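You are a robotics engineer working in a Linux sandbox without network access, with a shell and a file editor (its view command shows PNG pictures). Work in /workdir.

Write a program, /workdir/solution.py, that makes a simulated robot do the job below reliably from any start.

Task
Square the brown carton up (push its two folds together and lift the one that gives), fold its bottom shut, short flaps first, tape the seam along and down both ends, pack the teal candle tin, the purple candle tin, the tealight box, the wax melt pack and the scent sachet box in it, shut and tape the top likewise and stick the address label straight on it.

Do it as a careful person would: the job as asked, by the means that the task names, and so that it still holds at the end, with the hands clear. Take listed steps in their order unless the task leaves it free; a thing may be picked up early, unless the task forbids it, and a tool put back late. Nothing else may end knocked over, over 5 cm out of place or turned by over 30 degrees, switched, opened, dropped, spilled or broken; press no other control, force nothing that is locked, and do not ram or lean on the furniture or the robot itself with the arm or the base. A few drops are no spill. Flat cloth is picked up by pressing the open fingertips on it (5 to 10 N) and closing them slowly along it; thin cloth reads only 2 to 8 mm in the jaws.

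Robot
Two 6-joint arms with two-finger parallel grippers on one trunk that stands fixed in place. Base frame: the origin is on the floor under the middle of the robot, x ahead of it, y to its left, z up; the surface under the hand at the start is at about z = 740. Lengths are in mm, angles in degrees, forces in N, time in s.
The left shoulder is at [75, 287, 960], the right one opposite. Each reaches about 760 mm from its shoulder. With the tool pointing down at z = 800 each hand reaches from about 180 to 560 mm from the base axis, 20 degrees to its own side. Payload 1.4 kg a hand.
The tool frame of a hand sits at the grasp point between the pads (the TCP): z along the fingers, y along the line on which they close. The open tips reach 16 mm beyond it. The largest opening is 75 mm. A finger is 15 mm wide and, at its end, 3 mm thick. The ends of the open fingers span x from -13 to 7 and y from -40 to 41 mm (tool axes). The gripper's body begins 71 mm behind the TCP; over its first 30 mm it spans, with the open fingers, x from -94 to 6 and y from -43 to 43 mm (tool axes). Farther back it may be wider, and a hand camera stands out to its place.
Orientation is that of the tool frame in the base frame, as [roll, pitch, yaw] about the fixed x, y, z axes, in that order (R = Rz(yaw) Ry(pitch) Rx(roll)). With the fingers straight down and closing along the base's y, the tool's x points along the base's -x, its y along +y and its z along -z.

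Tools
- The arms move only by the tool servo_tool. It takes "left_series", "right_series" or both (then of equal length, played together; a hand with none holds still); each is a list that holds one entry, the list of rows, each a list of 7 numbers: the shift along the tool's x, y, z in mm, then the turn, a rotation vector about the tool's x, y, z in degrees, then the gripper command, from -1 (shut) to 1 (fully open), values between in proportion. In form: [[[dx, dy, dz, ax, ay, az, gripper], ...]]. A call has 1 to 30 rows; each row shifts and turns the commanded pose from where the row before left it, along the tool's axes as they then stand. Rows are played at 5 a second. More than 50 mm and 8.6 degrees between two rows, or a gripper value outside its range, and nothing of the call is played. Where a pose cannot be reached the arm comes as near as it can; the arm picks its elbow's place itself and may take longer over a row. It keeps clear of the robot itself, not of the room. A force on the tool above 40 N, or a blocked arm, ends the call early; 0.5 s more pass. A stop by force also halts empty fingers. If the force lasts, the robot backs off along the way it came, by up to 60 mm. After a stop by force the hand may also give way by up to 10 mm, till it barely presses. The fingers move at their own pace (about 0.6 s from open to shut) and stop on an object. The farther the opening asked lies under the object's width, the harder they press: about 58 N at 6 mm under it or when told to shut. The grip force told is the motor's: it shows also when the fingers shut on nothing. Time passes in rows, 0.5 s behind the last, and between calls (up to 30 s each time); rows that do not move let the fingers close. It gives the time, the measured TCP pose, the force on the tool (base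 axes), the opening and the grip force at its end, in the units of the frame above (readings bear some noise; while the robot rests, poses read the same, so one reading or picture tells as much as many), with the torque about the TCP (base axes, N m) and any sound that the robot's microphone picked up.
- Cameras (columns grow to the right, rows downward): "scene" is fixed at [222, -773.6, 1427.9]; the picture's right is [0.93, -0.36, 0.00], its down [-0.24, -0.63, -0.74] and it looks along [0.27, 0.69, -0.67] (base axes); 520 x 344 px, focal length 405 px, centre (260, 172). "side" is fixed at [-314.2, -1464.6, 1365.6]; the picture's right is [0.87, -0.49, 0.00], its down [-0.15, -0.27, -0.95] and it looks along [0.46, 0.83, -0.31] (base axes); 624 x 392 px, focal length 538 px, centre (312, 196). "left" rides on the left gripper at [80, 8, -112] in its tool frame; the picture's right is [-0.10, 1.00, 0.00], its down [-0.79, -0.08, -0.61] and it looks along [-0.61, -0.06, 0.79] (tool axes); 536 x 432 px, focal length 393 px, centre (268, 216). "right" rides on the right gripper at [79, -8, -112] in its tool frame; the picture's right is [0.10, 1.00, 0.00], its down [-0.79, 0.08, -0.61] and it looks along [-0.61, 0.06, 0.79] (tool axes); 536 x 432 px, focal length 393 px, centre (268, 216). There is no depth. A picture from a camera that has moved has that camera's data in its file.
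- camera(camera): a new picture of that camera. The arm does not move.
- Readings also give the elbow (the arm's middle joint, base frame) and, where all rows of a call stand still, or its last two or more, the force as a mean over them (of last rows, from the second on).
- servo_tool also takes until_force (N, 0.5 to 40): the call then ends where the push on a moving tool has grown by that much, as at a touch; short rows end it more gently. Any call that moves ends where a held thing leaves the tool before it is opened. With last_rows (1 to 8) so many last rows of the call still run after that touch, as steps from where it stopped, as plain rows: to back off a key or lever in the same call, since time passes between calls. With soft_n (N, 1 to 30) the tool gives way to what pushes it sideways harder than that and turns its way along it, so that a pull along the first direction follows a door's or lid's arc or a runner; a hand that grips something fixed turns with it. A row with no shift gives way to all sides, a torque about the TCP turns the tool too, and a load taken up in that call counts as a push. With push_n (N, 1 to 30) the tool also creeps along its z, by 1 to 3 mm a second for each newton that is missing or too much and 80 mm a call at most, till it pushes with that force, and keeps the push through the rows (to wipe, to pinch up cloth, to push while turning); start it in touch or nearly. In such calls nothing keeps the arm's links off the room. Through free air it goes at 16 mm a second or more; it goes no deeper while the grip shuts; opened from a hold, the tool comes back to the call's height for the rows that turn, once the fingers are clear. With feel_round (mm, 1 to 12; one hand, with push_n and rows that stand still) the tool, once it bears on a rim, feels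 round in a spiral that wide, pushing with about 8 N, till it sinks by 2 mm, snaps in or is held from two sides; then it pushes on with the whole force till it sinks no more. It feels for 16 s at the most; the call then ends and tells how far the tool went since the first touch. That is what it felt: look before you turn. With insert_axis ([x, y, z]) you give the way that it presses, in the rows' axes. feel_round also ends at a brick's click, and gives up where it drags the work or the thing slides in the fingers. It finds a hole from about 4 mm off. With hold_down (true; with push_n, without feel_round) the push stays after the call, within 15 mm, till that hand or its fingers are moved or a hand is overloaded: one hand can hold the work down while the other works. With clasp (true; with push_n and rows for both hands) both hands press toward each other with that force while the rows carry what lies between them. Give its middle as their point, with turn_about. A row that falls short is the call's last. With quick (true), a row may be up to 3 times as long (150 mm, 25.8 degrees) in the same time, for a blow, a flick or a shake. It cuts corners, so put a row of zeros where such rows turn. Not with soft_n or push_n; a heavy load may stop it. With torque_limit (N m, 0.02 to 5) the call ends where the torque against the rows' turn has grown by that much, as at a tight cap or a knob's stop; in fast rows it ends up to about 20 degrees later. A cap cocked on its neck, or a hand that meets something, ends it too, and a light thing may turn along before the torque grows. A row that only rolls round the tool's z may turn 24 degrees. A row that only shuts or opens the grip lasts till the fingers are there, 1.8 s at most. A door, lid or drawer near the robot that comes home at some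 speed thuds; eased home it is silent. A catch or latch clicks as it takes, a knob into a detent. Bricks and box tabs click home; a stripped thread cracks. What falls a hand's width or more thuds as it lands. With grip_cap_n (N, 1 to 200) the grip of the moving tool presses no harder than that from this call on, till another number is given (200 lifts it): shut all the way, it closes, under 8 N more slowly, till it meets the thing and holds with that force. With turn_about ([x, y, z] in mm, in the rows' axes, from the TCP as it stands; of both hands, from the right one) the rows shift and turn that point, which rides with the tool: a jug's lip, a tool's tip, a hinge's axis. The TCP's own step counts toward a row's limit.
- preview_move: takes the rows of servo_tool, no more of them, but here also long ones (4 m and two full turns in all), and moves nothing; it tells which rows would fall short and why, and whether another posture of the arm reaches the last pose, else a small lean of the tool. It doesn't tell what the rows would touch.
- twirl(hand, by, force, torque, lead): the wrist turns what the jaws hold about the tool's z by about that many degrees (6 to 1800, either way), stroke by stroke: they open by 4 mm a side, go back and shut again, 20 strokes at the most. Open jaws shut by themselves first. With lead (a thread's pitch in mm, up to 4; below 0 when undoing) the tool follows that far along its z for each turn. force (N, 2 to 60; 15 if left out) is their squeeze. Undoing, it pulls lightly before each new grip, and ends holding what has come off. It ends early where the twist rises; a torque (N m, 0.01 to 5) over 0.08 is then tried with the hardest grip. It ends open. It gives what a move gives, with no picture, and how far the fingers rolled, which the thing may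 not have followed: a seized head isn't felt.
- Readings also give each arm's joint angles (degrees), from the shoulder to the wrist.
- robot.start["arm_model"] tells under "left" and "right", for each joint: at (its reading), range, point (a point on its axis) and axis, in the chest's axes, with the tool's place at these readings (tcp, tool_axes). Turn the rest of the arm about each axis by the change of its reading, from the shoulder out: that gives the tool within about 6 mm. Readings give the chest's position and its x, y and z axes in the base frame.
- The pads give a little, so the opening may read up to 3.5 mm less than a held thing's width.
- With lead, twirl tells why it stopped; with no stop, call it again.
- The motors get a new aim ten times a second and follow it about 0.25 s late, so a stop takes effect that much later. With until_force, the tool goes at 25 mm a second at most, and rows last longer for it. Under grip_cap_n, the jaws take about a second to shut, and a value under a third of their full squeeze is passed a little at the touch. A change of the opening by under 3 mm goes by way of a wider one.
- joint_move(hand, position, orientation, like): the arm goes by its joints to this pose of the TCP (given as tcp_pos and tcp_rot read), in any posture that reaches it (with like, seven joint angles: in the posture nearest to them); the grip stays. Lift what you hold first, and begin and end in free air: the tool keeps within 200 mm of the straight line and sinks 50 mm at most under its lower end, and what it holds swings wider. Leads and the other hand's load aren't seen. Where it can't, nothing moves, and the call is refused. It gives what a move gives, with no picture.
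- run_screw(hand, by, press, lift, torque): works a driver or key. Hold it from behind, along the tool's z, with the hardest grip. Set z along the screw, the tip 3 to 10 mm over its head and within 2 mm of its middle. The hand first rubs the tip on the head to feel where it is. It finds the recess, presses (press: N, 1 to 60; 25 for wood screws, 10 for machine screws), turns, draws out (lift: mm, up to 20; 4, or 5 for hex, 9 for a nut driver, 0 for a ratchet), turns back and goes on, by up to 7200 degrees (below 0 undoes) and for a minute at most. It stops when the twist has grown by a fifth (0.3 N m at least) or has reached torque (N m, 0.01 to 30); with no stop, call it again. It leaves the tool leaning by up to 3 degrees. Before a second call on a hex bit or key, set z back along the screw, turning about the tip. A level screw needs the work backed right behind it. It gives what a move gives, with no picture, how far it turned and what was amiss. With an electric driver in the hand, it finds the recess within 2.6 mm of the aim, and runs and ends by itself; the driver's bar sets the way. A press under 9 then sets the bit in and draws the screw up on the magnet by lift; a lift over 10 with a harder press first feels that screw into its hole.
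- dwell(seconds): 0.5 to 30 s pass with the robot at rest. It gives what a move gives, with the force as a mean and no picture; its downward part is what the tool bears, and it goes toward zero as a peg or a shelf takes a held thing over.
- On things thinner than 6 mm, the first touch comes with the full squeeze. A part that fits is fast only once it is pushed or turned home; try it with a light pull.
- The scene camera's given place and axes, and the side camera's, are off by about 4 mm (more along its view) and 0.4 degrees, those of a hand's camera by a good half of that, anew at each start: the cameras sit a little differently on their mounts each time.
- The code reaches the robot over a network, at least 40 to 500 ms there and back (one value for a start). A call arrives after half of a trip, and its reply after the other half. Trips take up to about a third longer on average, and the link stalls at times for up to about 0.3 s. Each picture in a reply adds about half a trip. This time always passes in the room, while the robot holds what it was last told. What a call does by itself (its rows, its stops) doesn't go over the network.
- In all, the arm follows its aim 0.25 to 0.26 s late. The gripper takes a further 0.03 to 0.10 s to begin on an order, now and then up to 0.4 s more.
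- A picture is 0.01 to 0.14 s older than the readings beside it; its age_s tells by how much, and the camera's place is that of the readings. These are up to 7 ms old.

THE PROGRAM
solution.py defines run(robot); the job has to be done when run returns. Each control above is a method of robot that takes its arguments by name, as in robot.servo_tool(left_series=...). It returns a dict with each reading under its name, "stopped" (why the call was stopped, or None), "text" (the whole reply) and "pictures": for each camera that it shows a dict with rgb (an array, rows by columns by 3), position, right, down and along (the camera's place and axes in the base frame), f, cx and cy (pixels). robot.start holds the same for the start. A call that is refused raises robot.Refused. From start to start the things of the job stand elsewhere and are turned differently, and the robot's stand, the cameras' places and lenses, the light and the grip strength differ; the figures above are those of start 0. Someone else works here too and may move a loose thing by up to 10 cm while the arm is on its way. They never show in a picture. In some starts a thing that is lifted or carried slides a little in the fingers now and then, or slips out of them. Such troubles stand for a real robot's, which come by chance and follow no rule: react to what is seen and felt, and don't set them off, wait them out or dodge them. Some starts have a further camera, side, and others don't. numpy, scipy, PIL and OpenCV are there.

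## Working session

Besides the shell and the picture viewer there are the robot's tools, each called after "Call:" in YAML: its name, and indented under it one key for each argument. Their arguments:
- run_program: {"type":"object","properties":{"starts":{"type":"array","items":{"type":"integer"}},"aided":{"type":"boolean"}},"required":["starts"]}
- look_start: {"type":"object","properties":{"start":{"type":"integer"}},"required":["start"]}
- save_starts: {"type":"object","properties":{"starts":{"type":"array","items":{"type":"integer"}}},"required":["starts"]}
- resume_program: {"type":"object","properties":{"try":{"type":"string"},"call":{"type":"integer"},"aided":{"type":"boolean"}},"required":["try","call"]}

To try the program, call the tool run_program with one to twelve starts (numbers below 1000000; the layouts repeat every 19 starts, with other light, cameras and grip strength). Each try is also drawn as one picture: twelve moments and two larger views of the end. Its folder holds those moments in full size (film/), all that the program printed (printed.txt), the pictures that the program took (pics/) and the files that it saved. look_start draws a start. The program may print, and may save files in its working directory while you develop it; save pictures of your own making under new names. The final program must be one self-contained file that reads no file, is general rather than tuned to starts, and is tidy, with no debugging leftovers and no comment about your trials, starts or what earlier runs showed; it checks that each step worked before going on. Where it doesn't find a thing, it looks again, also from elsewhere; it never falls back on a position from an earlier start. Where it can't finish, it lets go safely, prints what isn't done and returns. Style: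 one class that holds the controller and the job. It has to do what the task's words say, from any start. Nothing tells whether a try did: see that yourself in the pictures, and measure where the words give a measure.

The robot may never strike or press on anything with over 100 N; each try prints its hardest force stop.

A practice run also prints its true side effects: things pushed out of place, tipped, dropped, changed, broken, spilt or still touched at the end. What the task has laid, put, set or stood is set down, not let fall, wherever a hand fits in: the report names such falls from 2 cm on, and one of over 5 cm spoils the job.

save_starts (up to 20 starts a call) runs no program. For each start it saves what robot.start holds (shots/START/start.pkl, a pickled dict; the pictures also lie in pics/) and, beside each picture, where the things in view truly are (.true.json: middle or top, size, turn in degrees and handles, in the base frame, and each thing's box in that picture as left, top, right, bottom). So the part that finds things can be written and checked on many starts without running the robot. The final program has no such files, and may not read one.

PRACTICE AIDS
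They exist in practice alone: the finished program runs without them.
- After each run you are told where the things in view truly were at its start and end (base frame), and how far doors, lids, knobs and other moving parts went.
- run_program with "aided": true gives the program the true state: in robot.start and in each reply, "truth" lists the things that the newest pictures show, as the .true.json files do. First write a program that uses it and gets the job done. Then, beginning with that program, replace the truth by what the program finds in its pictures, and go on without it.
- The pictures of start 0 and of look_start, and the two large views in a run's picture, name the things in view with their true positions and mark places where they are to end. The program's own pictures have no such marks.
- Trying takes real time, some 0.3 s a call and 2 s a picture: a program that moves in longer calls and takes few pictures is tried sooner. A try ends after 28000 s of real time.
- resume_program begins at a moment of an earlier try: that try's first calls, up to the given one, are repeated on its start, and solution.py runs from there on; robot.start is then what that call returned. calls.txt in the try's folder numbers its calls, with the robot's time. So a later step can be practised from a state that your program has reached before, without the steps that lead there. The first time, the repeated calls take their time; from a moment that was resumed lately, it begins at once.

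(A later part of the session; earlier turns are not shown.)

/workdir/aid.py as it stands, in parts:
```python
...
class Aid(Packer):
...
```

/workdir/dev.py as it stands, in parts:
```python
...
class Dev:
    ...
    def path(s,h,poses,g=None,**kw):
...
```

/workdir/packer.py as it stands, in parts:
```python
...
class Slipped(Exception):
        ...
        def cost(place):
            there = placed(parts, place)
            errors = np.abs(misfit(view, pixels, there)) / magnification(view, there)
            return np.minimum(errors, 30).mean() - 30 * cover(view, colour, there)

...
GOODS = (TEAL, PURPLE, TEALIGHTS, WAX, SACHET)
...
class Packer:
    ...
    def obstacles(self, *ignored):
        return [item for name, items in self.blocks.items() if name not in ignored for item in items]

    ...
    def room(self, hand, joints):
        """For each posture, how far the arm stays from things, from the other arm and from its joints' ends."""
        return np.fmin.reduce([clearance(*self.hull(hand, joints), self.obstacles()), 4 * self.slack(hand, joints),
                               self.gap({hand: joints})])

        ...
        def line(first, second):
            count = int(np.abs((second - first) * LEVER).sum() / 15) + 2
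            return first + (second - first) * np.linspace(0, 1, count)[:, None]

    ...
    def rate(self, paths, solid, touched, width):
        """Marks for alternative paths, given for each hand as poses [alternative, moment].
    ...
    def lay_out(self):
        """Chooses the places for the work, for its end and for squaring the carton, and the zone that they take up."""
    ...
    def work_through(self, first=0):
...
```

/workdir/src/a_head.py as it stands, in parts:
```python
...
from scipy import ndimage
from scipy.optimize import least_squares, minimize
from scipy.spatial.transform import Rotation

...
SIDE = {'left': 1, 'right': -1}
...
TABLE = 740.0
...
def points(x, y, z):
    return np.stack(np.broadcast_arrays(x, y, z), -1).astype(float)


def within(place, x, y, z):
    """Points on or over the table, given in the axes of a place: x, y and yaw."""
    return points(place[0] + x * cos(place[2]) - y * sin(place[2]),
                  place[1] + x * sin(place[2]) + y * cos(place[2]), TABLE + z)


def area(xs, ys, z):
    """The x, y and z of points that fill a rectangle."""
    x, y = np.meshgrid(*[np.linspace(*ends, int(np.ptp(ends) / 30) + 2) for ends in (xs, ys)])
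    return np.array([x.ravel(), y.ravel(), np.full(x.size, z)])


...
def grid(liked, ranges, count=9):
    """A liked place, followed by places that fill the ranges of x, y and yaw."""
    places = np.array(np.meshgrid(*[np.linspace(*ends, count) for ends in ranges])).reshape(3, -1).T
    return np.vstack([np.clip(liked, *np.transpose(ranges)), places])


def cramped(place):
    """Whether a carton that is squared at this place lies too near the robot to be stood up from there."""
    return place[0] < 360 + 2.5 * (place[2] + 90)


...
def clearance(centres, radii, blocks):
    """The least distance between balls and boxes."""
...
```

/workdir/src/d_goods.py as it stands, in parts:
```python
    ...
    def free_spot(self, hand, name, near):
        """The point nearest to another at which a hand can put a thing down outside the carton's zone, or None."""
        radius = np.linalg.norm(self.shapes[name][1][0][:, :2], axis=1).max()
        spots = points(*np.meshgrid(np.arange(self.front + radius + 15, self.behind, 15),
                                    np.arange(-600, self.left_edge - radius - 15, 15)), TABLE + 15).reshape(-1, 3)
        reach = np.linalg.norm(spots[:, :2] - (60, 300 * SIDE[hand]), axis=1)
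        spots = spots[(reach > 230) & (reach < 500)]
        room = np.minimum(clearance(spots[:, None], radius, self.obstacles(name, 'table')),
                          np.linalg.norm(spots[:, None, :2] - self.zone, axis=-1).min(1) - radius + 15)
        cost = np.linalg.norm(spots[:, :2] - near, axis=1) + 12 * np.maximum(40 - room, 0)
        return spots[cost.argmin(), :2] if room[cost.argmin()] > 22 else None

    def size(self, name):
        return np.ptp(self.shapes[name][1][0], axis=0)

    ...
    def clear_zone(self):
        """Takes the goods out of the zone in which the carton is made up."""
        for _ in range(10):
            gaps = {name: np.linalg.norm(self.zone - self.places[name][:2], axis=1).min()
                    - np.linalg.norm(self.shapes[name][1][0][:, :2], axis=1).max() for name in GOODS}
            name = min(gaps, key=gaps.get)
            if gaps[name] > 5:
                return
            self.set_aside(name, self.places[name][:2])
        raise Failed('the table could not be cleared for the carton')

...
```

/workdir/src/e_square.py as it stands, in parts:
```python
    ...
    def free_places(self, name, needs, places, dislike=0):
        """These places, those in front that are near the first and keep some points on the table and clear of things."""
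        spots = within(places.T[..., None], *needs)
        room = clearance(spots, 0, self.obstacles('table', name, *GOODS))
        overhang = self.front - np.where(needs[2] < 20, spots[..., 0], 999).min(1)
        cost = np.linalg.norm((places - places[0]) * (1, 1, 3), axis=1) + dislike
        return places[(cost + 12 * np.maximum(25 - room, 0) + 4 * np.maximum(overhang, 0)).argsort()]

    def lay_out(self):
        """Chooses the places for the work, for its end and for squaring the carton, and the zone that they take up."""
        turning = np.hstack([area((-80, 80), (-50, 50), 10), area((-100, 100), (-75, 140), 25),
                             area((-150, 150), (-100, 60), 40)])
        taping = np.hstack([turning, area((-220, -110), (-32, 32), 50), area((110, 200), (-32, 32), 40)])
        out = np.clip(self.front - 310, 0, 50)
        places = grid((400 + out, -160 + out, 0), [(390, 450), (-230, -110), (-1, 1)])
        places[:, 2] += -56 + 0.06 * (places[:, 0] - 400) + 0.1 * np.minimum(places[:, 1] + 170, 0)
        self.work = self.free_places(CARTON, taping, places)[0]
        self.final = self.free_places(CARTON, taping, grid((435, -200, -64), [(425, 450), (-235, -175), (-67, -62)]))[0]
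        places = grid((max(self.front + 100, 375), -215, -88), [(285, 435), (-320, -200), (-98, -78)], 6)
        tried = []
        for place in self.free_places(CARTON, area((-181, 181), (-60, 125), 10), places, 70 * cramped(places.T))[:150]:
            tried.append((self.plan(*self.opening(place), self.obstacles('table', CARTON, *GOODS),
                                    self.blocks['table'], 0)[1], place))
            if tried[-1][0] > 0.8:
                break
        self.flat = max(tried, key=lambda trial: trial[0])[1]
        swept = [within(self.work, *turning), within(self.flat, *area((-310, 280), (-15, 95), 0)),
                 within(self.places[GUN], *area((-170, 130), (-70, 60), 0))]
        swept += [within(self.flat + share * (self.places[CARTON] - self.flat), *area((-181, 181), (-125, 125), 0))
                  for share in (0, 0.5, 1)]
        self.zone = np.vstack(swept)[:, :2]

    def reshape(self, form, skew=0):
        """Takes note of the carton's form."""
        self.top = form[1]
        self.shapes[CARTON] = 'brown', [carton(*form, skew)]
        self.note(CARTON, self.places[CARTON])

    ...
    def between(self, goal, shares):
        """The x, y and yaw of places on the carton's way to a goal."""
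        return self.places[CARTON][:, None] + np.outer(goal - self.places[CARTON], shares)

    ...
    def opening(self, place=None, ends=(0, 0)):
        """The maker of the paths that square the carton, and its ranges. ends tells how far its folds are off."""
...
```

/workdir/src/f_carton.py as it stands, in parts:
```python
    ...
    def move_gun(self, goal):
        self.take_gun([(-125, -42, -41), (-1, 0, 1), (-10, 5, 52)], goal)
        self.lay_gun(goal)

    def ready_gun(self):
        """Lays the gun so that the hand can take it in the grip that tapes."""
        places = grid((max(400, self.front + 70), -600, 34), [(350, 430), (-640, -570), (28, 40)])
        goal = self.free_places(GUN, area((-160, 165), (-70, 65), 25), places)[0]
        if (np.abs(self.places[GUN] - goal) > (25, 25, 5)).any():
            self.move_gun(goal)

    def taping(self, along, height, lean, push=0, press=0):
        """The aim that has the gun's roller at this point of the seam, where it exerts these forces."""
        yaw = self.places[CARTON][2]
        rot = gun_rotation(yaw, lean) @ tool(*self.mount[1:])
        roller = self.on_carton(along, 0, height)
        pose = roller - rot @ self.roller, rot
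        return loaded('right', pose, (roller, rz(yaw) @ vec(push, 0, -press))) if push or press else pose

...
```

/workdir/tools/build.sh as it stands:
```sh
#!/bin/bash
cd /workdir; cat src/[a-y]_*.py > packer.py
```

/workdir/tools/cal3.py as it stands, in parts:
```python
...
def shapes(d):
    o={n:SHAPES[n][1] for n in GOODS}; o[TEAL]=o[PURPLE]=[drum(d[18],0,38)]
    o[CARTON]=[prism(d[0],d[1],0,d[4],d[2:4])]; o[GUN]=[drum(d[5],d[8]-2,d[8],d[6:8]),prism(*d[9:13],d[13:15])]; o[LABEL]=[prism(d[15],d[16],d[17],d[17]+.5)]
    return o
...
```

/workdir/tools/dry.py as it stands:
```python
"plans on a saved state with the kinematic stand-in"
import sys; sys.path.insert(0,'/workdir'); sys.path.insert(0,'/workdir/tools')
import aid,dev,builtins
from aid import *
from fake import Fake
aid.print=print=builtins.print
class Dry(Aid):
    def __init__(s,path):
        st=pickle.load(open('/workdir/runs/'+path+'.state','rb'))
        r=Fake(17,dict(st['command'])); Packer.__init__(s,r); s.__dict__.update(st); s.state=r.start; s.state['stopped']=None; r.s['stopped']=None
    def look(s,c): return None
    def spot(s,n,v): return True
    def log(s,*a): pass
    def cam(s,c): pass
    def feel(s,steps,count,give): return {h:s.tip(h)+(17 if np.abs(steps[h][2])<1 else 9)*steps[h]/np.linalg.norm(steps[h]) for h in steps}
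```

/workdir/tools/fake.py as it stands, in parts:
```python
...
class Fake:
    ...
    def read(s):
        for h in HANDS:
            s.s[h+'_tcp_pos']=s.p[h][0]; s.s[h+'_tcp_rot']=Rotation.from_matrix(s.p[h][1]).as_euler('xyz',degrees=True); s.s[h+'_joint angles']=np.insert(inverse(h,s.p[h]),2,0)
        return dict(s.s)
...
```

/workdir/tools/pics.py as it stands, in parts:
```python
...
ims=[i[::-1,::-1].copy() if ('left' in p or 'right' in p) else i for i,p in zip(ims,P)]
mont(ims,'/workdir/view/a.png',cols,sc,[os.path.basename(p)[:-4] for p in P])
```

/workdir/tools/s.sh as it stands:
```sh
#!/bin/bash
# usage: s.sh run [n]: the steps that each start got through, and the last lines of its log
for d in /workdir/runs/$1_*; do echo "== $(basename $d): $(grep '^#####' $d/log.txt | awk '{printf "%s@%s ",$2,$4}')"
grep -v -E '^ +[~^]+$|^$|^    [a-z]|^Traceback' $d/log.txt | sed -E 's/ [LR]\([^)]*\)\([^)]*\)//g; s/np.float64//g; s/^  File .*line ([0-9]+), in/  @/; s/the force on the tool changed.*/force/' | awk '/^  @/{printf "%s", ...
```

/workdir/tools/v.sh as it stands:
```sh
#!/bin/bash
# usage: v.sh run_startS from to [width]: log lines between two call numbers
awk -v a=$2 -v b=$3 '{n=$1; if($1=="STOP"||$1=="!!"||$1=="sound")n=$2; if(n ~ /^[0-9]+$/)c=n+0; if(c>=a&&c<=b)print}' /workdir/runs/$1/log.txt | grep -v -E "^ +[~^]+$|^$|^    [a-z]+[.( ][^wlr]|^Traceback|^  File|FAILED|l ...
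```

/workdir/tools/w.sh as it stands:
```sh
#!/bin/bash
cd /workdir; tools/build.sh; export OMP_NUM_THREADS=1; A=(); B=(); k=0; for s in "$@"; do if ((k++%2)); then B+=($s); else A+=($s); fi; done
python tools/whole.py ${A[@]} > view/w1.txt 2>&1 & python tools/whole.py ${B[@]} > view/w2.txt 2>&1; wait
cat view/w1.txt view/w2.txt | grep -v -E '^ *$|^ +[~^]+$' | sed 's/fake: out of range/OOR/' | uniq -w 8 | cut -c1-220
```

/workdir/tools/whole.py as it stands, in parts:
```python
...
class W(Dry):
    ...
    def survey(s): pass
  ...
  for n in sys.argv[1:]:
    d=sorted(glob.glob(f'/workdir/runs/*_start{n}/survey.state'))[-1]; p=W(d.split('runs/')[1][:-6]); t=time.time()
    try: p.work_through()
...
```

```bash
cd /workdir; python - <<'E'
s=open('src/e_square.py').read()
a=s.index("        places = grid((max(self.front + 100, 375)"); b=s.index("    def reshape")
s=s[:a]+'''        gun = area((-170, 165), (-70, 65), 25)
        self.ready = self.free_places(GUN, gun, grid((max(400, self.front + 70), -600, 34),
                                                     [(350, 430), (-640, -570), (28, 40)]))[0]
        hands = area((-325, 280), (-40, 95), 20)
        self.flat = self.flat_place(hands)
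        swept = [within(self.work, *turning), within(self.flat, *hands), within(self.places[GUN], *gun),
                 within(self.ready, *gun)]
        swept += [within(place, *area((-181, 181), (-125, 125), 0)) for place in self.between(self.flat, (0, 0.5, 1)).T]
        self.zone = np.vstack(swept)[:, :2]

    def flat_place(self, hands):
        """A place at which the hands have room to square the carton, with few of the goods at the points they pass."""
        places = grid((max(self.front + 100, 375), -215, -88), [(285, 435), (-320, -200), (-98, -78)], 6)
        spots = within(places.T[..., None], *hands)
        dislike = 70 * cramped(places.T) + 45 * sum(clearance(spots, 0, self.blocks[name]) < 15 for name in GOODS)
        places = self.free_places(CARTON, area((-181, 181), (-60, 125), 10), places, dislike)
        stances = np.array([(yaw, pitch) * 2 for yaw in (-8, 0, 8) for pitch in (0, 12, 25)]).T[..., None]
        marks = [self.rate(self.opening(place)[0](*stances), self.obstacles('table', CARTON, *GOODS),
                           self.blocks['table'], 0).min(0).max() for place in places]
        return places[np.minimum(marks, 0.7).argmax()]

'''+s[b:]
open('src/e_square.py','w').write(s)
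s=open('src/f_carton.py').read()
a=s.index("        places = grid((max(400"); b=s.index("    def taping")
s=s[:a]+'''        if (np.abs(self.places[GUN] - self.ready) > (25, 25, 5)).any():
            self.move_gun(self.ready)

'''+s[b:]
open('src/f_carton.py','w').write(s)
s=open('src/d_goods.py').read()
s=s.replace("(reach < 500)","(reach < 570)").replace("if room[cost.argmin()] > 22","if room[cost.argmin()] > 12").replace("12 * np.maximum(40 - room, 0)","12 * np.maximum(40 - room, 0) + 3 * np.maximum(reach - 480, 0)")
s=s.replace("        spots = spots[(reach > 230) & (reach < 570)]\n","        able = (reach > 230) & (reach < 570)\n        spots, reach = spots[able], reach[able]\n")
open('src/d_goods.py','w').write(s)
E
tools/w.sh 2 3 5 14 16 0 1 7
```

```text
2 flat [ 375. -272.  -86.] work [ 405. -230.  -61.] final [ 425. -220.  -66.] 20s
   |square |upend folding:0.17 
     left slack 3@9 q[56. 59. 36. 61. 88. -4.]; solid 54 robot ball -1 moment 10; touched 2 1 ball -41 moment 10; gap 37@8
     right slack 12@0 q[-20.  28.  63.  76.  54. -33.]; solid 79 robot ball -1 moment 0; touched 5 5 ball -13 moment 9; gap 37@8
 |shut |tape |upright |goods folding:0.35 |shut2 |tape2
5 flat [ 405. -224.  -82.] work [ 400. -160.  -56.] final [ 435. -200.  -64.] 2s
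   packer.py", line 1934, in square_up
    self.clear_zone()
  File "/workdir/packer.py", line 1247, in clear_zone
    self.set_aside(name, self.places[name][:2])
  File "/workdir/packer.py", line 1234, in set_aside
    raise Failed(f'there is no free spot for the {name}')
packer.Failed: there is no free spot for the wax melt pack
16 flat [ 435. -215.  -88.] work [ 446. -114.  -53.] final [ 438. -198.  -64.] 17s
   |square |upend folding:0.51 |shut |tape |upright |goods |shut2 |tape2
1 flat [ 375. -224.  -86.] work [ 390. -170.  -56.] final [ 428. -235.  -64.] 18s
   |square |upend |shut |tape |upright |goods folding:0.05 
     left slack 40@9 q[ 56.  43.  81.  29. 109.  18.]; solid 62 robot ball -10 moment 1; touched 10 7 ball -26 moment 10; gap 42@8
     right slack 34@0 q[ -8.  29.  79.  54.  58. -10.]; solid 59 table ball -49 moment 10; touched 0 5 ball -12 moment 8; gap 42@8
 |shut2 hold_aside:0.34 |tape2
3 flat [ 285. -320.  -94.] work [ 390. -215.  -61.] final [ 425. -235.  -67.] 24s
   opening:0.46 |square |upend folding:0.44 |shut |tape |upright |goods |shut2 |tape2
14 flat [ 375. -224.  -86.] work [ 390. -215.  -60.] final [ 425. -235.  -65.] 14s
   |square |upend folding:0.42 |shut |tape |upright |teal |purple |tealight |wax carrying:-1.94 
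     right slack -2@0 q[ 3. 76. 15. 75. 90.  0.]; solid -29 carton ball -10 moment 1; touched 45 table ball -42 moment 1; gap 237@2
     lambda: self.blocks['table'], min(width + 24, OPEN), [hand])
  File "/workdir/tools/whole.py", line 20, in approach
    try: return super().approach(name,*a,**k)
  File "/workdir/packer.py", line 1093, in approach
    raise Failed(f'there is no room for the hands at the {name}')
packer.Failed: there is no room for the hands at the scent sachet box
0 flat [ 375. -224.  -94.] work [ 400. -160.  -56.] final [ 435. -200.  -64.] 4s
   Traceback (most recent call last):
  File "/workdir/packer.py", line 1967, in work_through
    step()
  File "/workdir/packer.py", line 1934, in square_up
    self.clear_zone()
  File "/workdir/packer.py", line 1248, in clear_zone
    raise Failed('the table could not be cleared for the carton')
packer.Failed: the table could not be cleared for the carton
7 flat [ 435. -224.  -86.] work [ 434. -126.  -54.] final [ 435. -200.  -64.] 9s
   |square |upend folding:0.54 |shut take_gun:0.50 |tape |upright |teal |purple |tealight carrying:-4.83 
     left slack -99@0 q[  4.  nan  nan  nan  47. -33.]; gap nan@0
        lambda: self.blocks['table'], min(width + 24, OPEN), [hand])
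  File "/workdir/tools/whole.py", line 20, in approach
    try: return super().approach(name,*a,**k)
  File "/workdir/packer.py", line 1093, in approach
    raise Failed(f'there is no room for the hands at the {name}')
packer.Failed: there is no room for the hands at the wax melt pack
```

```bash
cd /workdir; cat > tools/plot.py <<'E'
import sys,glob; sys.path.insert(0,'/workdir/tools')
from whole import *
ims=[]
for n in sys.argv[1:]:
    d=sorted(glob.glob(f'/workdir/runs/*_start{n}/survey.state'))[-1]; p=W(d.split('runs/')[1][:-6]); p.lay_out()
    im=np.full((400,640,3),255,np.uint8); P=lambda x,y:(int((550-y)/2),int((900-x)/2))
    for z in p.zone: cv2.circle(im,P(*z),1,(0,160,255),-1)
    for k,B in p.blocks.items():
        if k in('table','decor'): continue
        for c,R,h in B:
            if k=='robot' and h[2]>40: continue
            cs=[c[0]+R@(h*(a,b,-1 if k=='poster' else 0)) for a,b in((1,1),(1,-1),(-1,-1),(-1,1))]; cv2.polylines(im,[np.int32([P(*q[:2]) for q in cs])],True,(0,0,0)); cv2.putText(im,k[:4],P(*c[0][:2]),0,.35,(200,0,0))
    cv2.line(im,P(p.front,600),P(p.front,-800),(0,150,0)); cv2.line(im,P(100,p.left_edge),P(900,p.left_edge),(0,150,0))
    for s in(1,-1): cv2.circle(im,P(60,300*s),260,(200,200,200))
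    cv2.putText(im,n,(5,20),0,.7,(0,0,255)); ims.append(im)
ims+=[ims[0]*0]*(len(ims)%2); cv2.imwrite('/workdir/view/a.png',np.vstack([np.hstack(ims[k:k+2]) for k in range(0,len(ims),2)]))
E
python tools/plot.py 5 7 14 16
```

```text
(no output)
```

View /workdir/view/a.png

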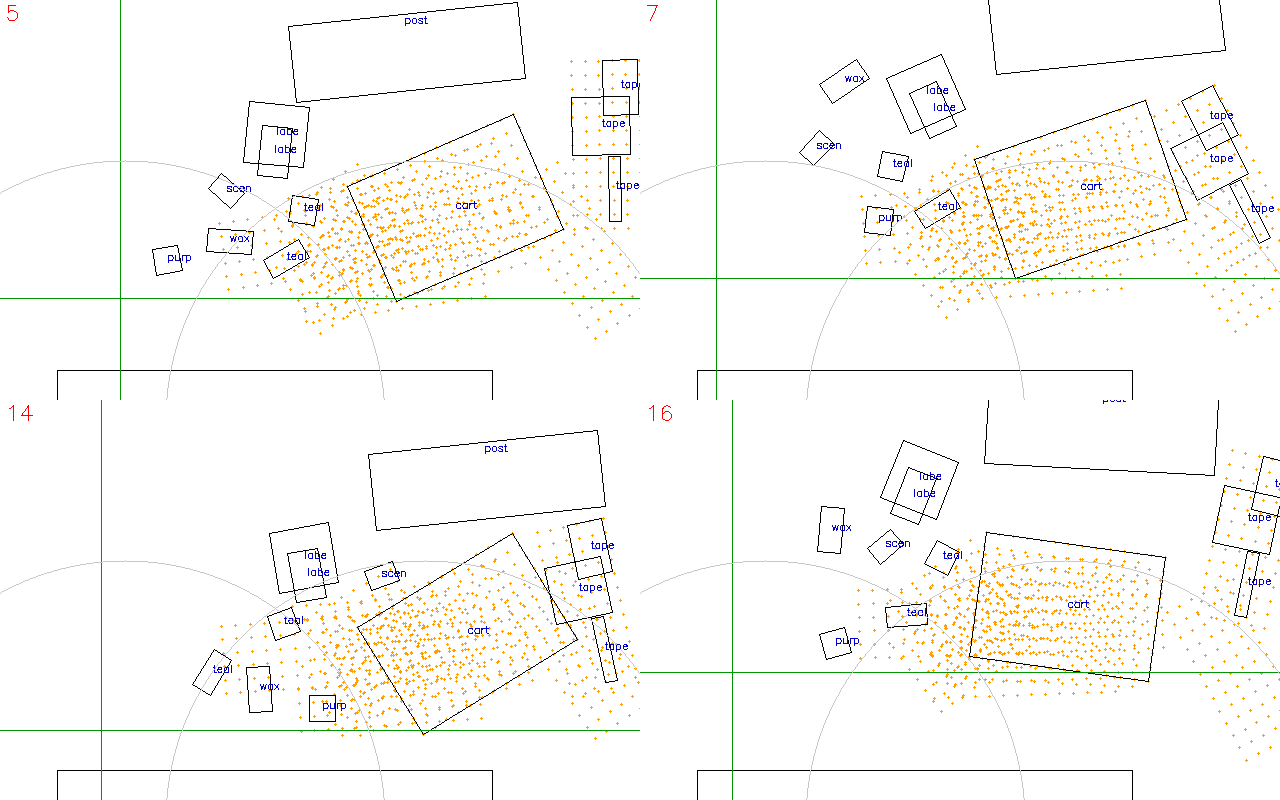

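```bash
cd /workdir; python - <<'E'
s=open('src/d_goods.py').read()
a=s.index("        radius = np.linalg.norm(self.shapes[name][1][0][:, :2], axis=1).max()\n        spots"); b=s.index("    def size")
s=s[:a]+'''        radius = self.radius(name)
        spots = points(*np.meshgrid(np.arange(self.front + radius + 5, self.behind, 10),
                                    np.arange(-600, self.left_edge - radius - 5, 10)), TABLE + 15).reshape(-1, 3)
        reach = np.linalg.norm(spots[:, :2] - (60, 300 * SIDE[hand]), axis=1)
        room = clearance(spots[:, None], radius, self.obstacles(name, 'table'))
        able = (reach > 230) & (reach < 570) & (room > 8) & (self.zone.query(spots[:, :2])[0] > radius + 10)
        cost = np.linalg.norm(spots[:, :2] - near, axis=1) + 6 * np.maximum(30 - room, 0) + 3 * np.maximum(reach - 480, 0)
        return spots[able][cost[able].argmin(), :2] if able.any() else None

    def radius(self, name):
        return np.linalg.norm(self.shapes[name][1][0][:, :2], axis=1).max()

'''+s[b:]
s=s.replace('''np.linalg.norm(self.zone - self.places[name][:2], axis=1).min()
                    - np.linalg.norm(self.shapes[name][1][0][:, :2], axis=1).max() for name in GOODS}''','''self.zone.query(self.places[name][:2])[0] - self.radius(name) for name in GOODS}''').replace("if gaps[name] > 5:","if gaps[name] > 2:")
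open('src/d_goods.py','w').write(s)
s=open('src/e_square.py').read()
s=s.replace("self.zone = np.vstack(swept)[:, :2]","self.zone = cKDTree(np.vstack(swept)[:, :2])").replace("+ 45 * sum(","+ 70 * sum(")
s=s.replace("within(self.ready, *gun)]","within(self.ready, *gun), within(self.work, *area((-30, 150), (140, 260), 0))]")
open('src/e_square.py','w').write(s)
s=open('src/a_head.py').read()
s=s.replace("from scipy.optimize import least_squares, minimize\n","from scipy.spatial import cKDTree\n")
open('src/a_head.py','w').write(s)
E
sed -i 's/for z in p.zone:/for z in p.zone.data:/' tools/plot.py; grep -n "least_squares\|minimize" src/*.py dev.py aid.py tools/*.py | head -3; tools/w.sh 5 14 0 9 | cut -c1-170
cat > solution.py <<'E'
import sys; sys.path.insert(0,'/workdir')
from aid import *
@main
def run(robot):
    p=Aid(robot); GOODSLOG[0]=1; p.work_through()
E
cp solution.py tools/full.py
```

```text
tools/cal.py:41:            s=least_squares(res,np.zeros(19),args=(model,),loss='soft_l1',max_nfev=25)
tools/cal3.py:32:        s=least_squares(lambda x:res(k,x,d,GOODS if it==0 else None),X[k],loss='soft_l1',max_nfev=10); X[k]=s.x
tools/cal3.py:34:    d=least_squares(lambda d:np.concatenate([res(k,X[k],d) for k in range(3)]),d,loss='soft_l1',max_nfev=8).x; print(d)
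5 flat [ 405. -296.  -90.] work [ 400. -160.  -56.] final [ 435. -200.  -64.] 14s
   |square |upend folding:0.47 |shut |tape |upright |goods |shut2 |tape2
0 flat [ 375. -224.  -94.] work [ 400. -160.  -56.] final [ 435. -200.  -64.] 13s
   |square |upend folding:0.55 |shut |tape |upright |goods |shut2 |tape2
14 flat [ 375. -272.  -90.] work [ 390. -215.  -60.] final [ 425. -235.  -65.] 16s
   |square |upend folding:0.43 |shut |tape |upright |goods |shut2 hold_aside:0.51 |tape2
9 flat [ 435. -224.  -98.] work [ 400. -160.  -56.] final [ 435. -200.  -64.] 15s
   |square |upend |shut |tape |upright |goods |shut2 |tape2
```

Call:
run_program:
  starts: [0,1,4,14]
  aided: true

```text
start 0: the program ran to its end; ended at 1155 s after 584 calls; force stops 0; side effects: none; picture: runs/077_start0/film.png
truly, at the start (base frame, mm): brown carton middle [471.0, -198.0, 742.0], turned -90.0 degrees; candle tin middle [322.0, 179.0, 759.0], turned 124.0 degrees; brown carton inside top [427.0, -198.0, 818.0], turned -90.0 degrees; candle tin middle [620.0, -54.0, 759.0], turned -35.0 degrees; tealight box middle [451.0, 22.0, 758.0], turned 11.0 degrees; wax melt pack middle [431.0, 267.0, 752.0], turned -58.0 degrees; scent sachet box middle [311.0, -8.0, 751.0], turned -95.0 degrees; address label middle [563.0, 68.0, 815.0], turned -92.0 degrees; brown carton left bottom flap middle [386.0, -168.0, 748.0], turned to 0.0 degrees (shut 90.0, open 0.0); brown carton front bottom flap middle [382.0, -198.0, 742.0], turned to 0.0 degrees (shut 90.0, open 0.0); brown carton left wall middle [471.0, -168.0, 748.0], turned to 2.0 degrees (shut 90.0, open 0.0); brown carton back bottom flap middle [383.0, -348.0, 751.0], turned to 0.0 degrees (shut 90.0, open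 0.0); brown carton right bottom flap middle [387.0, -378.0, 744.0], turned to -0.0 degrees (shut 90.0, open 0.0); brown carton back wall middle [472.0, -348.0, 751.0], turned to 178.0 degrees (shut 90.0, open 0.0); brown carton left top flap middle [556.0, -167.0, 748.0], turned to 0.0 degrees (shut 90.0, open 0.0); brown carton right wall middle [472.0, -378.0, 744.0], turned to 2.0 degrees (shut 90.0, open 0.0)
truly, at the end (base frame, mm): brown carton middle [467.0, -17.0, 792.0], turned -22.0 degrees; candle tin middle [421.0, -36.0, 766.0], turned -79.0 degrees; brown carton inside top [439.0, -88.0, 748.0], turned -22.0 degrees; candle tin middle [494.0, -58.0, 766.0], turned -33.0 degrees; tealight box middle [381.0, -86.0, 765.0], turned 156.0 degrees; wax melt pack middle [484.0, -115.0, 759.0], turned -28.0 degrees; scent sachet box middle [438.0, -48.0, 796.0], turned 153.0 degrees; address label middle [563.0, 68.0, 815.0], turned -92.0 degrees; red tape gun middle [403.0, -620.0, 769.0], turned 31.0 degrees
truly, parts that move: brown carton left bottom flap turns from 90 (shut) to 0 (open) degrees: 0 at the start, 0 to 165.3 on the way, 89.7 at the end; brown carton front bottom flap turns from 90 (shut) to 0 (open) degrees: 0 at the start, -2.9 to 90.3 on the way, 90 at the end; brown carton left wall turns from 90 (shut) to 0 (open) degrees: 2 at the start, 2 to 135 on the way, 88.8 at the end; brown carton back bottom flap turns from 90 (shut) to 0 (open) degrees: 0 at the start, -14.3 to 90.3 on the way, 90 at the end; brown carton right bottom flap turns from 90 (shut) to 0 (open) degrees: -0 at the start, -0 to 141.1 on the way, 89.7 at the end; brown carton back wall turns from 90 (shut) to 0 (open) degrees: 178 at the start, 45 to 178 on the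 way, 91.2 at the end; brown carton left top flap turns from 90 (shut) to 0 (open) degrees: 0 at the start, 0 to 114.3 on the way, 68 at the end; brown carton right wall turns from 90 (shut) to 0 (open) degrees: 2 at the start, 2 to 135 on the way, 88.8 at the end
EXC

start 1: the program ran to its end; ended at 198 s after 117 calls; force stops 0; side effects: none; picture: runs/077_start1/film.png
truly, at the start (base frame, mm): brown carton middle [377.0, -168.0, 742.0], turned -69.0 degrees; candle tin middle [433.0, 64.0, 759.0], turned -116.0 degrees; brown carton inside top [336.0, -184.0, 818.0], turned -69.0 degrees; candle tin middle [584.0, 137.0, 759.0], turned -112.0 degrees; tealight box middle [344.0, 69.0, 758.0], turned -67.0 degrees; wax melt pack middle [256.0, 222.0, 752.0], turned -105.0 degrees; scent sachet box middle [466.0, 188.0, 751.0], turned -145.0 degrees; address label middle [553.0, -14.0, 815.0], turned -120.0 degrees; brown carton left bottom flap middle [287.0, -170.0, 748.0], turned to 0.0 degrees (shut 90.0, open 0.0); brown carton left wall middle [367.0, -140.0, 748.0], turned to 2.0 degrees (shut 90.0, open 0.0); brown carton front bottom flap middle [294.0, -199.0, 742.0], turned to 0.0 degrees (shut 90.0, open 0.0); brown carton left top flap middle [446.0, -110.0, 748.0], turned to 0.0 degrees (shut 90.0, open 0.0); brown carton front top flap middle [461.0, -137.0, 742.0], turned to 0.0 degrees (shut 90.0, open 0.0); brown carton back bottom flap middle [347.0, -340.0, 751.0], turned to 0.0 degrees (shut 90.0, open 0.0); brown carton back wall middle [430.0, -308.0, 751.0], turned to 178.0 degrees (shut 90.0, open 0.0); brown carton right bottom flap middle [362.0, -366.0, 744.0], turned to -0.0 degrees (shut 90.0, open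 0.0)
truly, at the end (base frame, mm): brown carton middle [356.0, -155.0, 742.0], turned -77.0 degrees; candle tin middle [473.0, 84.0, 759.0], turned -116.0 degrees; brown carton inside top [313.0, -165.0, 818.0], turned -77.0 degrees; candle tin middle [584.0, 137.0, 759.0], turned -112.0 degrees; tealight box middle [345.0, 161.0, 758.0], turned -26.0 degrees; wax melt pack middle [256.0, 222.0, 752.0], turned -105.0 degrees; scent sachet box middle [466.0, 188.0, 751.0], turned -145.0 degrees; address label middle [553.0, -14.0, 815.0], turned -120.0 degrees; brown carton back wall middle [391.0, -301.0, 751.0], turned to 178.0 degrees (shut 90.0, open 0.0); brown carton left wall middle [350.0, -126.0, 748.0], turned to 2.0 degrees (shut 90.0, open 0.0); brown carton front bottom flap middle [270.0, -175.0, 742.0], turned to 0.1 degrees (shut 90.0, open 0.0); brown carton back bottom flap middle [304.0, -321.0, 751.0], turned to 0.0 degrees (shut 90.0, open 0.0); brown carton right wall middle [398.0, -330.0, 744.0], turned to 2.0 degrees (shut 90.0, open 0.0); brown carton left bottom flap middle [267.0, -145.0, 748.0], turned to 0.0 degrees (shut 90.0, open 0.0); brown carton right bottom flap middle [315.0, -350.0, 744.0], turned to 0.0 degrees (shut 90.0, open 0.0); brown carton front top flap middle [443.0, -134.0, 742.0], turned to 0.0 degrees (shut 90.0, open 0.0)
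truly, parts that move: brown carton left bottom flap turns from 90 (shut) to 0 (open) degrees: 0 at the start, 0 to 0 on the way, 0 at the end; brown carton left wall turns from 90 (shut) to 0 (open) degrees: 2 at the start, 2 to 2 on the way, 2 at the end; brown carton front bottom flap turns from 90 (shut) to 0 (open) degrees: 0 at the start, 0 to 0.1 on the way, 0.1 at the end; brown carton left top flap turns from 90 (shut) to 0 (open) degrees: 0 at the start, 0 to 0 on the way, 0 at the end; brown carton front top flap turns from 90 (shut) to 0 (open) degrees: 0 at the start, 0 to 0 on the way, 0 at the end; brown carton back bottom flap turns from 90 (shut) to 0 (open) degrees: 0 at the start, 0 to 0 on the way, 0 at the end; brown carton back wall turns from 90 (shut) to 0 (open) degrees: 178 at the start, 178 to 178 on the way, 178 at the end; brown carton right bottom flap turns from 90 (shut) to 0 (open) degrees: -0 at the start, -0 to -0 on the way, 0 at the end
EXC

start 4: the program ran to its end; ended at 1239 s after 591 calls; force stops 0; side effects: none; picture: runs/077_start4/film.png
truly, at the start (base frame, mm): brown carton middle [402.0, -135.0, 742.0], turned -83.0 degrees; candle tin middle [600.0, 313.0, 759.0], turned -75.0 degrees; brown carton inside top [358.0, -140.0, 818.0], turned -83.0 degrees; candle tin middle [682.0, -23.0, 759.0], turned -91.0 degrees; tealight box middle [471.0, 39.0, 758.0], turned -153.0 degrees; wax melt pack middle [498.0, 151.0, 752.0], turned 86.0 degrees; scent sachet box middle [598.0, 215.0, 751.0], turned 3.0 degrees; address label middle [616.0, 110.0, 815.0], turned -90.0 degrees; brown carton left bottom flap middle [314.0, -116.0, 748.0], turned to 0.0 degrees (shut 90.0, open 0.0);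 brown carton front bottom flap middle [314.0, -146.0, 742.0], turned to 0.0 degrees (shut 90.0, open 0.0); brown carton left wall middle [399.0, -105.0, 748.0], turned to 2.0 degrees (shut 90.0, open 0.0); brown carton left top flap middle [483.0, -94.0, 748.0], turned to 0.0 degrees (shut 90.0, open 0.0); brown carton back bottom flap middle [333.0, -295.0, 751.0], turned to 0.0 degrees (shut 90.0, open 0.0); brown carton front top flap middle [491.0, -124.0, 742.0], turned to 0.0 degrees (shut 90.0, open 0.0); brown carton back wall middle [421.0, -284.0, 751.0], turned to 178.0 degrees (shut 90.0, open 0.0); brown carton right bottom flap middle [341.0, -324.0, 744.0], turned to -0.0 degrees (shut 90.0, open 0.0)
truly, at the end (base frame, mm): brown carton middle [436.0, -30.0, 792.0], turned -21.0 degrees; candle tin middle [409.0, -50.0, 765.0], turned 99.0 degrees; brown carton inside top [408.0, -101.0, 748.0], turned -21.0 degrees; candle tin middle [462.0, -71.0, 766.0], turned -66.0 degrees; tealight box middle [343.0, -111.0, 765.0], turned 162.0 degrees; wax melt pack middle [449.0, -121.0, 759.0], turned 161.0 degrees; scent sachet box middle [396.0, -61.0, 796.0], turned 160.0 degrees; address label middle [616.0, 110.0, 815.0], turned -90.0 degrees; red tape gun middle [393.0, -605.0, 769.0], turned 33.0 degrees
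truly, parts that move: brown carton left bottom flap turns from 90 (shut) to 0 (open) degrees: 0 at the start, 0 to 162.9 on the way, 89.7 at the end; brown carton front bottom flap turns from 90 (shut) to 0 (open) degrees: 0 at the start, 0 to 90.5 on the way, 90 at the end; brown carton left wall turns from 90 (shut) to 0 (open) degrees: 2 at the start, 2 to 135 on the way, 87.6 at the end; brown carton left top flap turns from 90 (shut) to 0 (open) degrees: 0 at the start, -1.4 to 114.2 on the way, 68.5 at the end; brown carton back bottom flap turns from 90 (shut) to 0 (open) degrees: 0 at the start, -14.2 to 90.4 on the way, 90 at the end; brown carton front top flap turns from 90 (shut) to 0 (open) degrees: 0 at the start, -14.6 to 4.1 on the way, -1.3 at the end; brown carton back wall turns from 90 (shut) to 0 (open) degrees: 178 at the start, 45 to 178 on the way, 92.4 at the end; brown carton right bottom flap turns from 90 (shut) to 0 (open) degrees: -0 at the start, -0 to 151.2 on the way, 89.7 at the end
EXC

start 14: the program ran to its end; ended at 776 s after 386 calls; force stops 0; side effects: pk carton back is still touched; pk gun is still touched; picture: runs/077_start14/film.png
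truly, at the start (base frame, mm): brown carton middle [405.0, -320.0, 742.0], turned -59.0 degrees; candle tin middle [467.0, -19.0, 759.0], turned 65.0 degrees; brown carton inside top [367.0, -343.0, 818.0], turned -59.0 degrees; candle tin middle [298.0, -95.0, 759.0], turned 75.0 degrees; tealight box middle [369.0, 125.0, 758.0], turned 148.0 degrees; wax melt pack middle [336.0, 30.0, 752.0], turned 4.0 degrees; scent sachet box middle [562.0, -214.0, 751.0], turned -70.0 degrees; address label middle [566.0, -66.0, 815.0], turned -80.0 degrees; brown carton left bottom flap middle [317.0, -338.0, 748.0], turned to 0.0 degrees (shut 90.0, open 0.0); brown carton left wall middle [389.0, -294.0, 748.0], turned to 2.0 degrees (shut 90.0, open 0.0); brown carton front bottom flap middle [329.0, -365.0, 742.0], turned to 0.0 degrees (shut 90.0, open 0.0); brown carton left top flap middle [462.0, -250.0, 748.0], turned to 0.0 degrees (shut 90.0, open 0.0); brown carton front top flap middle [481.0, -274.0, 742.0], turned to 0.0 degrees (shut 90.0, open 0.0); brown carton back bottom flap middle [406.0, -494.0, 751.0], turned to 0.0 degrees (shut 90.0, open 0.0); brown carton back wall middle [482.0, -448.0, 751.0], turned to 178.0 degrees (shut 90.0, open 0.0); brown carton right bottom flap middle [425.0, -518.0, 744.0], turned to -0.0 degrees (shut 90.0, open 0.0)
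truly, at the end (base frame, mm): brown carton middle [306.0, -278.0, 866.0], turned -54.0 degrees; candle tin middle [416.0, 189.0, 759.0], turned 107.0 degrees; brown carton inside top [368.0, -233.0, 911.0], turned -54.0 degrees; candle tin middle [281.0, -26.0, 759.0], turned 66.0 degrees; tealight box middle [369.0, 125.0, 758.0], turned 148.0 degrees; wax melt pack middle [499.0, 119.0, 752.0], turned -23.0 degrees; scent sachet box middle [309.0, 24.0, 751.0], turned 68.0 degrees; address label middle [566.0, -66.0, 815.0], turned -80.0 degrees; brown carton back bottom flap middle [413.0, -207.0, 946.0], turned to 41.3 degrees (shut 90.0, open 0.0); brown carton left bottom flap middle [327.0, -181.0, 908.0], turned to 98.2 degrees (shut 90.0, open 0.0); red tape gun middle [503.0, -397.0, 1082.0], turned 139.0 degrees; brown carton back wall middle [433.0, -192.0, 866.0], turned to 92.6 degrees (shut 90.0, open 0.0); brown carton left wall middle [306.0, -149.0, 866.0], turned to 87.4 degrees (shut 90.0, open 0.0); brown carton right bottom flap middle [412.0, -290.0, 914.0], turned to 88.5 degrees (shut 90.0, open 0.0); brown carton front bottom flap middle [310.0, -275.0, 955.0], turned to 8.5 degrees (shut 90.0, open 0.0); brown carton back top flap middle [430.0, -194.0, 778.0], turned to 5.0 degrees (shut 90.0, open 0.0)
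truly, parts that move: brown carton left bottom flap turns from 90 (shut) to 0 (open) degrees: 0 at the start, 0 to 162.5 on the way, 98.2 at the end; brown carton left wall turns from 90 (shut) to 0 (open) degrees: 2 at the start, 2 to 135 on the way, 87.4 at the end; brown carton front bottom flap turns from 90 (shut) to 0 (open) degrees: 0 at the start, 0 to 16.9 on the way, 8.5 at the end; brown carton left top flap turns from 90 (shut) to 0 (open) degrees: 0 at the start, 0 to 0.1 on the way, 0.1 at the end; brown carton front top flap turns from 90 (shut) to 0 (open) degrees: 0 at the start, -1.3 to 1.4 on the way, 0.6 at the end; brown carton back bottom flap turns from 90 (shut) to 0 (open) degrees: 0 at the start, -13.1 to 74.2 on the way, 41.3 at the end; brown carton back wall turns from 90 (shut) to 0 (open) degrees: 178 at the start, 45 to 178 on the way, 92.6 at the end; brown carton right bottom flap turns from 90 (shut) to 0 (open) degrees: -0 at the start, -0 to 144.1 on the way, 88.5 at the end
EXC
```

```bash
cd /workdir; tools/s.sh 077 6
```

```text
== 077_start0: survey@33 square@171 upend@191 shut@238 tape@340 upright@375 teal@397 purple@418 tealight@468 wax@505 scent@527 shut2@581 
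##### shut2 call 581 t 1144.5
584 spot carton (439 -90 -21) moved (31 66 34) 0.68 1.00 err ?
584 plan shove -4.81 [ 38.  -7.  -5.  30. -30.  35.] 0.5s
  @ <lambda>    ('shut2', self.shut_top), ('tape2', lambda: self.seal(self.final))]
  @ seal  @ bring  @ shove                                        lambda: self.obstacles('table', CARTON), touched, 0))
  @ approachpacker.Failed: there is no room for the hands at the carton
== 077_start1: survey@33 
106 dragged 4.76245634755071 [-21.1   3.   -2.2] C(357 -155 742)y-77t0 kw=178
109 spot carton (384 -228 -76) moved (9 -4 10) 0.97 0.58 err (13 4 1)
109 plan drag 1.00 [ 0.  0. 90. 10.] 0.1s
111 spot carton (382 -229 -76) moved (-3 -0 -1) 1.00 0.80 err (10 3 1)
116 dragged 3.8317571269645896 [-14.7   4.1  -2.3] C(356 -155 742)y-77t0 kw=178
  @ run  @ run  @ work_through  @ square_up  @ bringpacker.Failed: the carton could not be brought to its place
== 077_start14: survey@33 square@240 upend@260 shut@302 
377 spot tape gun (399 -603 34) moved (-1 -3 0) 1.00 0.62 err (-11 1 1)
  STOP 379 stopped in row 4 (left hand): the held thing left the tool; the commanded pose is now the measured one
380 gun 21.8 C(306 -278 866)y-54t90 fbf=8 kbf=41 ktf=5 kw=92 lbf=98 lw=88 rbf=88
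386 roller -70.5 3.9 C(306 -278 866)y-54t90 G(503 -397 1082)t90 fbf=8 kbf=41 ktf=5 kw=93 lbf=98 lw=87 rbf=88
  @ work_through  @ <lambda>    ('shut', self.shut_bottom), ('tape', lambda: self.seal(self.work)), ('upright', self.right_way_up),
  @ seal  @ tape  @ align_rollerpacker.Slipped
== 077_start4: survey@33 square@108 upend@125 shut@169 tape@284 upright@317 teal@354 purple@391 tealight@438 wax@474 scent@523 shut2@584 
587 spot carton FAILED
591 spot carton (410 -103 -20) moved (9 61 32) 0.64 1.68 err ?
591 plan shove -4.69 [ 40. -15.  -9.  30. -30.  35.] 0.5s
  @ <lambda>    ('shut2', self.shut_top), ('tape2', lambda: self.seal(self.final))]
  @ seal  @ bring  @ shove                                        lambda: self.obstacles('table', CARTON), touched, 0))
  @ approachpacker.Failed: there is no room for the hands at the carton
```

```bash
cd /workdir; for s in 0 1 4 14; do echo == $s; grep -E "drag|spot carton|##### square|squared" runs/077_start$s/log.txt | awk '/#####/{exit}{print}' | sed -E 's/np.float64//g; s/ [lrk]w=[0-9]+//g' | cut -c1-130 | grep -v "plan drag 1.00 \[ 0.  0. 90" | head -24; done; echo; POS='s/x/x/' tools/v.sh 077_start14 240 305 190
```

```text
== 0
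96 spot carton (469 -271 -89) moved (-1 2 0) 0.93 1.00 err (0 6 1)
98 spot carton (469 -269 -89) moved (0 1 -0) 1.00 0.78 err (0 7 1)
104 dragged 1.5539094336845665 [-30.9   3.9  -2.7] R(390 -226 750)(6 -2 12) C(406 -159 742)y-92t0
107 spot carton (397 -232 -92) moved (22 -8 2) 0.98 1.00 err (-1 6 -0)
109 spot carton (398 -230 -92) moved (0 1 0) 1.00 0.78 err (-1 7 -0)
115 dragged 2.264416348020177 [-22.7   1.9  -2.5] R(381 -226 750)(5 -0 8) C(392 -156 742)y-94t0
118 spot carton (384 -228 -94) moved (9 -4 0) 0.97 1.00 err (-0 6 0)
121 spot carton FAILED
126 spot carton (386 -229 -92) moved (1 -1 2) 0.81 1.47 err (1 5 2)
171 squared L(396 82 830)(1 -0 -1) R(387 -304 919)(2 2 -1) C(393 -135 742)y-91t0
== 1
78 spot carton (414 -238 -69) moved (-6 2 -1) 1.00 0.68 err (11 4 -0)
80 spot carton (412 -240 -69) moved (-2 -1 0) 0.94 0.85 err (9 2 0)
85 dragged 4.737485549712119 [-22.5   4.9  -2. ] R(382 -227 752)(3 -0 6) C(364 -162 742)y-73t0
88 spot carton (395 -233 -72) moved (20 -9 14) 0.97 0.62 err (12 4 1)
90 spot carton (393 -234 -72) moved (-3 -1 0) 0.92 0.83 err (10 3 1)
96 dragged 4.605532797087108 [-17.5   5.8  -1.7] R(378 -227 752)(3 -4 13) C(360 -157 742)y-73t0
99 spot carton (392 -229 -73) moved (17 -5 13) 0.94 0.60 err (11 3 0)
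101 spot carton (389 -229 -73) moved (-3 -0 -0) 0.98 0.82 err (8 3 0)
106 dragged 4.76245634755071 [-21.1   3.   -2.2] R(380 -226 752)(5 -1 6) C(357 -155 742)y-77t0
109 spot carton (384 -228 -76) moved (9 -4 10) 0.97 0.58 err (13 4 1)
111 spot carton (382 -229 -76) moved (-3 -0 -1) 1.00 0.80 err (10 3 1)
116 dragged 3.8317571269645896 [-14.7   4.1  -2.3] R(380 -227 752)(2 -2 16) C(356 -155 742)y-77t0
== 4
51 spot carton (409 -210 -82) moved (-1 2 0) 0.88 1.00 err (-0 3 1)
53 spot carton (409 -209 -81) moved (-0 1 0) 0.92 0.82 err (-0 4 2)
59 dragged 3.1879977844785117 [-31.1  -9.4  -2.8] R(389 -220 751)(6 4 10) C(391 -142 742)y-86t0
62 spot carton (390 -219 -85) moved (15 5 1) 0.93 0.98 err (-1 3 1)
65 spot carton (389 -215 -86) moved (-2 4 -0) 1.00 0.27 err (-3 7 0)
108 squared L(365 94 828)(0 -1 -1) R(399 -290 922)(1 1 -1) C(388 -146 742)y-87t0
== 14
108 spot carton (432 -384 -59) moved (-1 2 -0) 0.93 1.00 err (-12 4 0)
110 spot carton (432 -385 -59) moved (-0 -0 -0) 0.94 0.85 err (-12 4 0)
116 dragged 0.4671098157241431 [-11.7   8.3  -2.1] R(377 -273 749)(-1 -4 9) C(385 -200 742)y-82t0
119 spot carton (382 -274 -82) moved (7 -2 8) 1.00 1.00 err (-12 3 0)
121 spot carton (381 -274 -82) moved (-1 -0 -0) 0.92 0.82 err (-12 3 0)
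127 dragged 0.4558094359763345 [-10.    3.8  -2.5] R(375 -275 749)(2 -4 13) C(385 -199 742)y-82t0
130 spot carton (382 -274 -82) moved (7 -2 8) 1.00 1.00 err ?
132 spot carton (381 -274 -82) moved (-1 0 -1) 0.94 0.78 err ?
137 dragged 1.3475135118490016 [-12.9   1.7  -2.3] R(379 -273 749)(4 -1 6)
140 spot carton (381 -273 -83) moved (6 -1 7) 1.00 1.00 err ?
144 spot carton (381 -274 -83) moved (0 -0 0) 0.98 0.78 err ?
181 spot carton (380 -261 -82) moved (-1 13 1) 1.00 1.00 err ?
183 spot carton (380 -261 -82) moved (-1 -0 -1) 0.94 0.80 err ?
189 dragged 0.7013716191794401 [-13.5  -7.2  -2.6] R(380 -272 749)(2 4 10)
192 spot carton (380 -271 -89) moved (5 1 1) 1.00 1.00 err ?
195 spot carton (380 -272 -89) moved (0 -0 0) 1.00 0.80 err ?
240 squared L(373 38 829)(0 -0 -1) R(385 -347 921)(0 -0 -2)

240 squared L(373 38 829)(0 -0 -1) R(385 -347 921)(0 -0 -2) kw=91 lw=89
##### square call 240 t 426.6
240 plan stand_up 1.00 [-21. 50.] 0.1s
245 spot carton (383 -184 -84) moved (5 15 4) 0.98 0.78 err (-10 0 1)
245 plan stand_up 1.00 [-23. 49.] 0.1s
247 spot carton (383 -184 -84) moved (-0 0 0) 0.98 0.83 err (-10 0 1)
249 pinched 2.5 L(292 -184 909)(-0 0 2) C(389 -182 744)y-85t2 kbf=-13 kw=92 lw=88
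252 up L(452 -168 973)(-4 5 -2) C(331 -245 881)y-60t90 kw=93 lw=87
253 down L(452 -167 961)(-0 -1 -0) C(328 -242 869)y-60t90 kw=94 lw=86
260 inspect (153, 177, 0) [ 385.9 -208.9 -59.6 3.9] [0.6 0.9 0.6 0.9 0.1 0.3] C(328 -241 866)y-60t90
##### upend call 260 t 482.6
260 plan folding 0.46 [ 6. -60. 33. -1. 26. 34. 1. 32. -1.] 2.8s
263 spot carton (384 -202 -58) moved (-2 6 1) 0.81 0.43 err (-13 5 1)
280 held 4 L(336 -133 871)(-2 2 -1) R(420 -273 872)(-4 3 7) C(330 -244 866)y-60t90 fbf=4 kw=90 lbf=162 lw=90 rbf=144 rw=90
282 let go L(343 -144 957)(-0 -1 -1) R(419 -268 959)(-2 0 -1) C(331 -244 866)y-60t90 kw=90 lbf=99 lw=90 rbf=87 rw=90
282 plan folding 1.00 [ 21. -18. 38. -53. -54. 32. 33. 22. 10.] 0.2s
285 spot carton (388 -204 -59) moved (4 -2 -0) 0.73 1.00 err (-9 1 1)
300 held 3 L(400 -172 921)(2 -1 4) R(352 -201 919)(-2 -1 1) C(377 -218 867)y-59t90 fbf=8 kbf=74 kw=93 lbf=99 lw=87 rbf=89 rw=87
302 let go L(434 -150 976)(-4 3 -1) R(322 -221 976)(1 0 2) C(375 -219 866)y-59t90 fbf=8 kbf=42 kw=93 lbf=99 lw=87 rbf=89 rw=87
##### shut call 302 t 572.4
302 plan take_gun 1.00 [-47. 0. 22.] 0.0s
```

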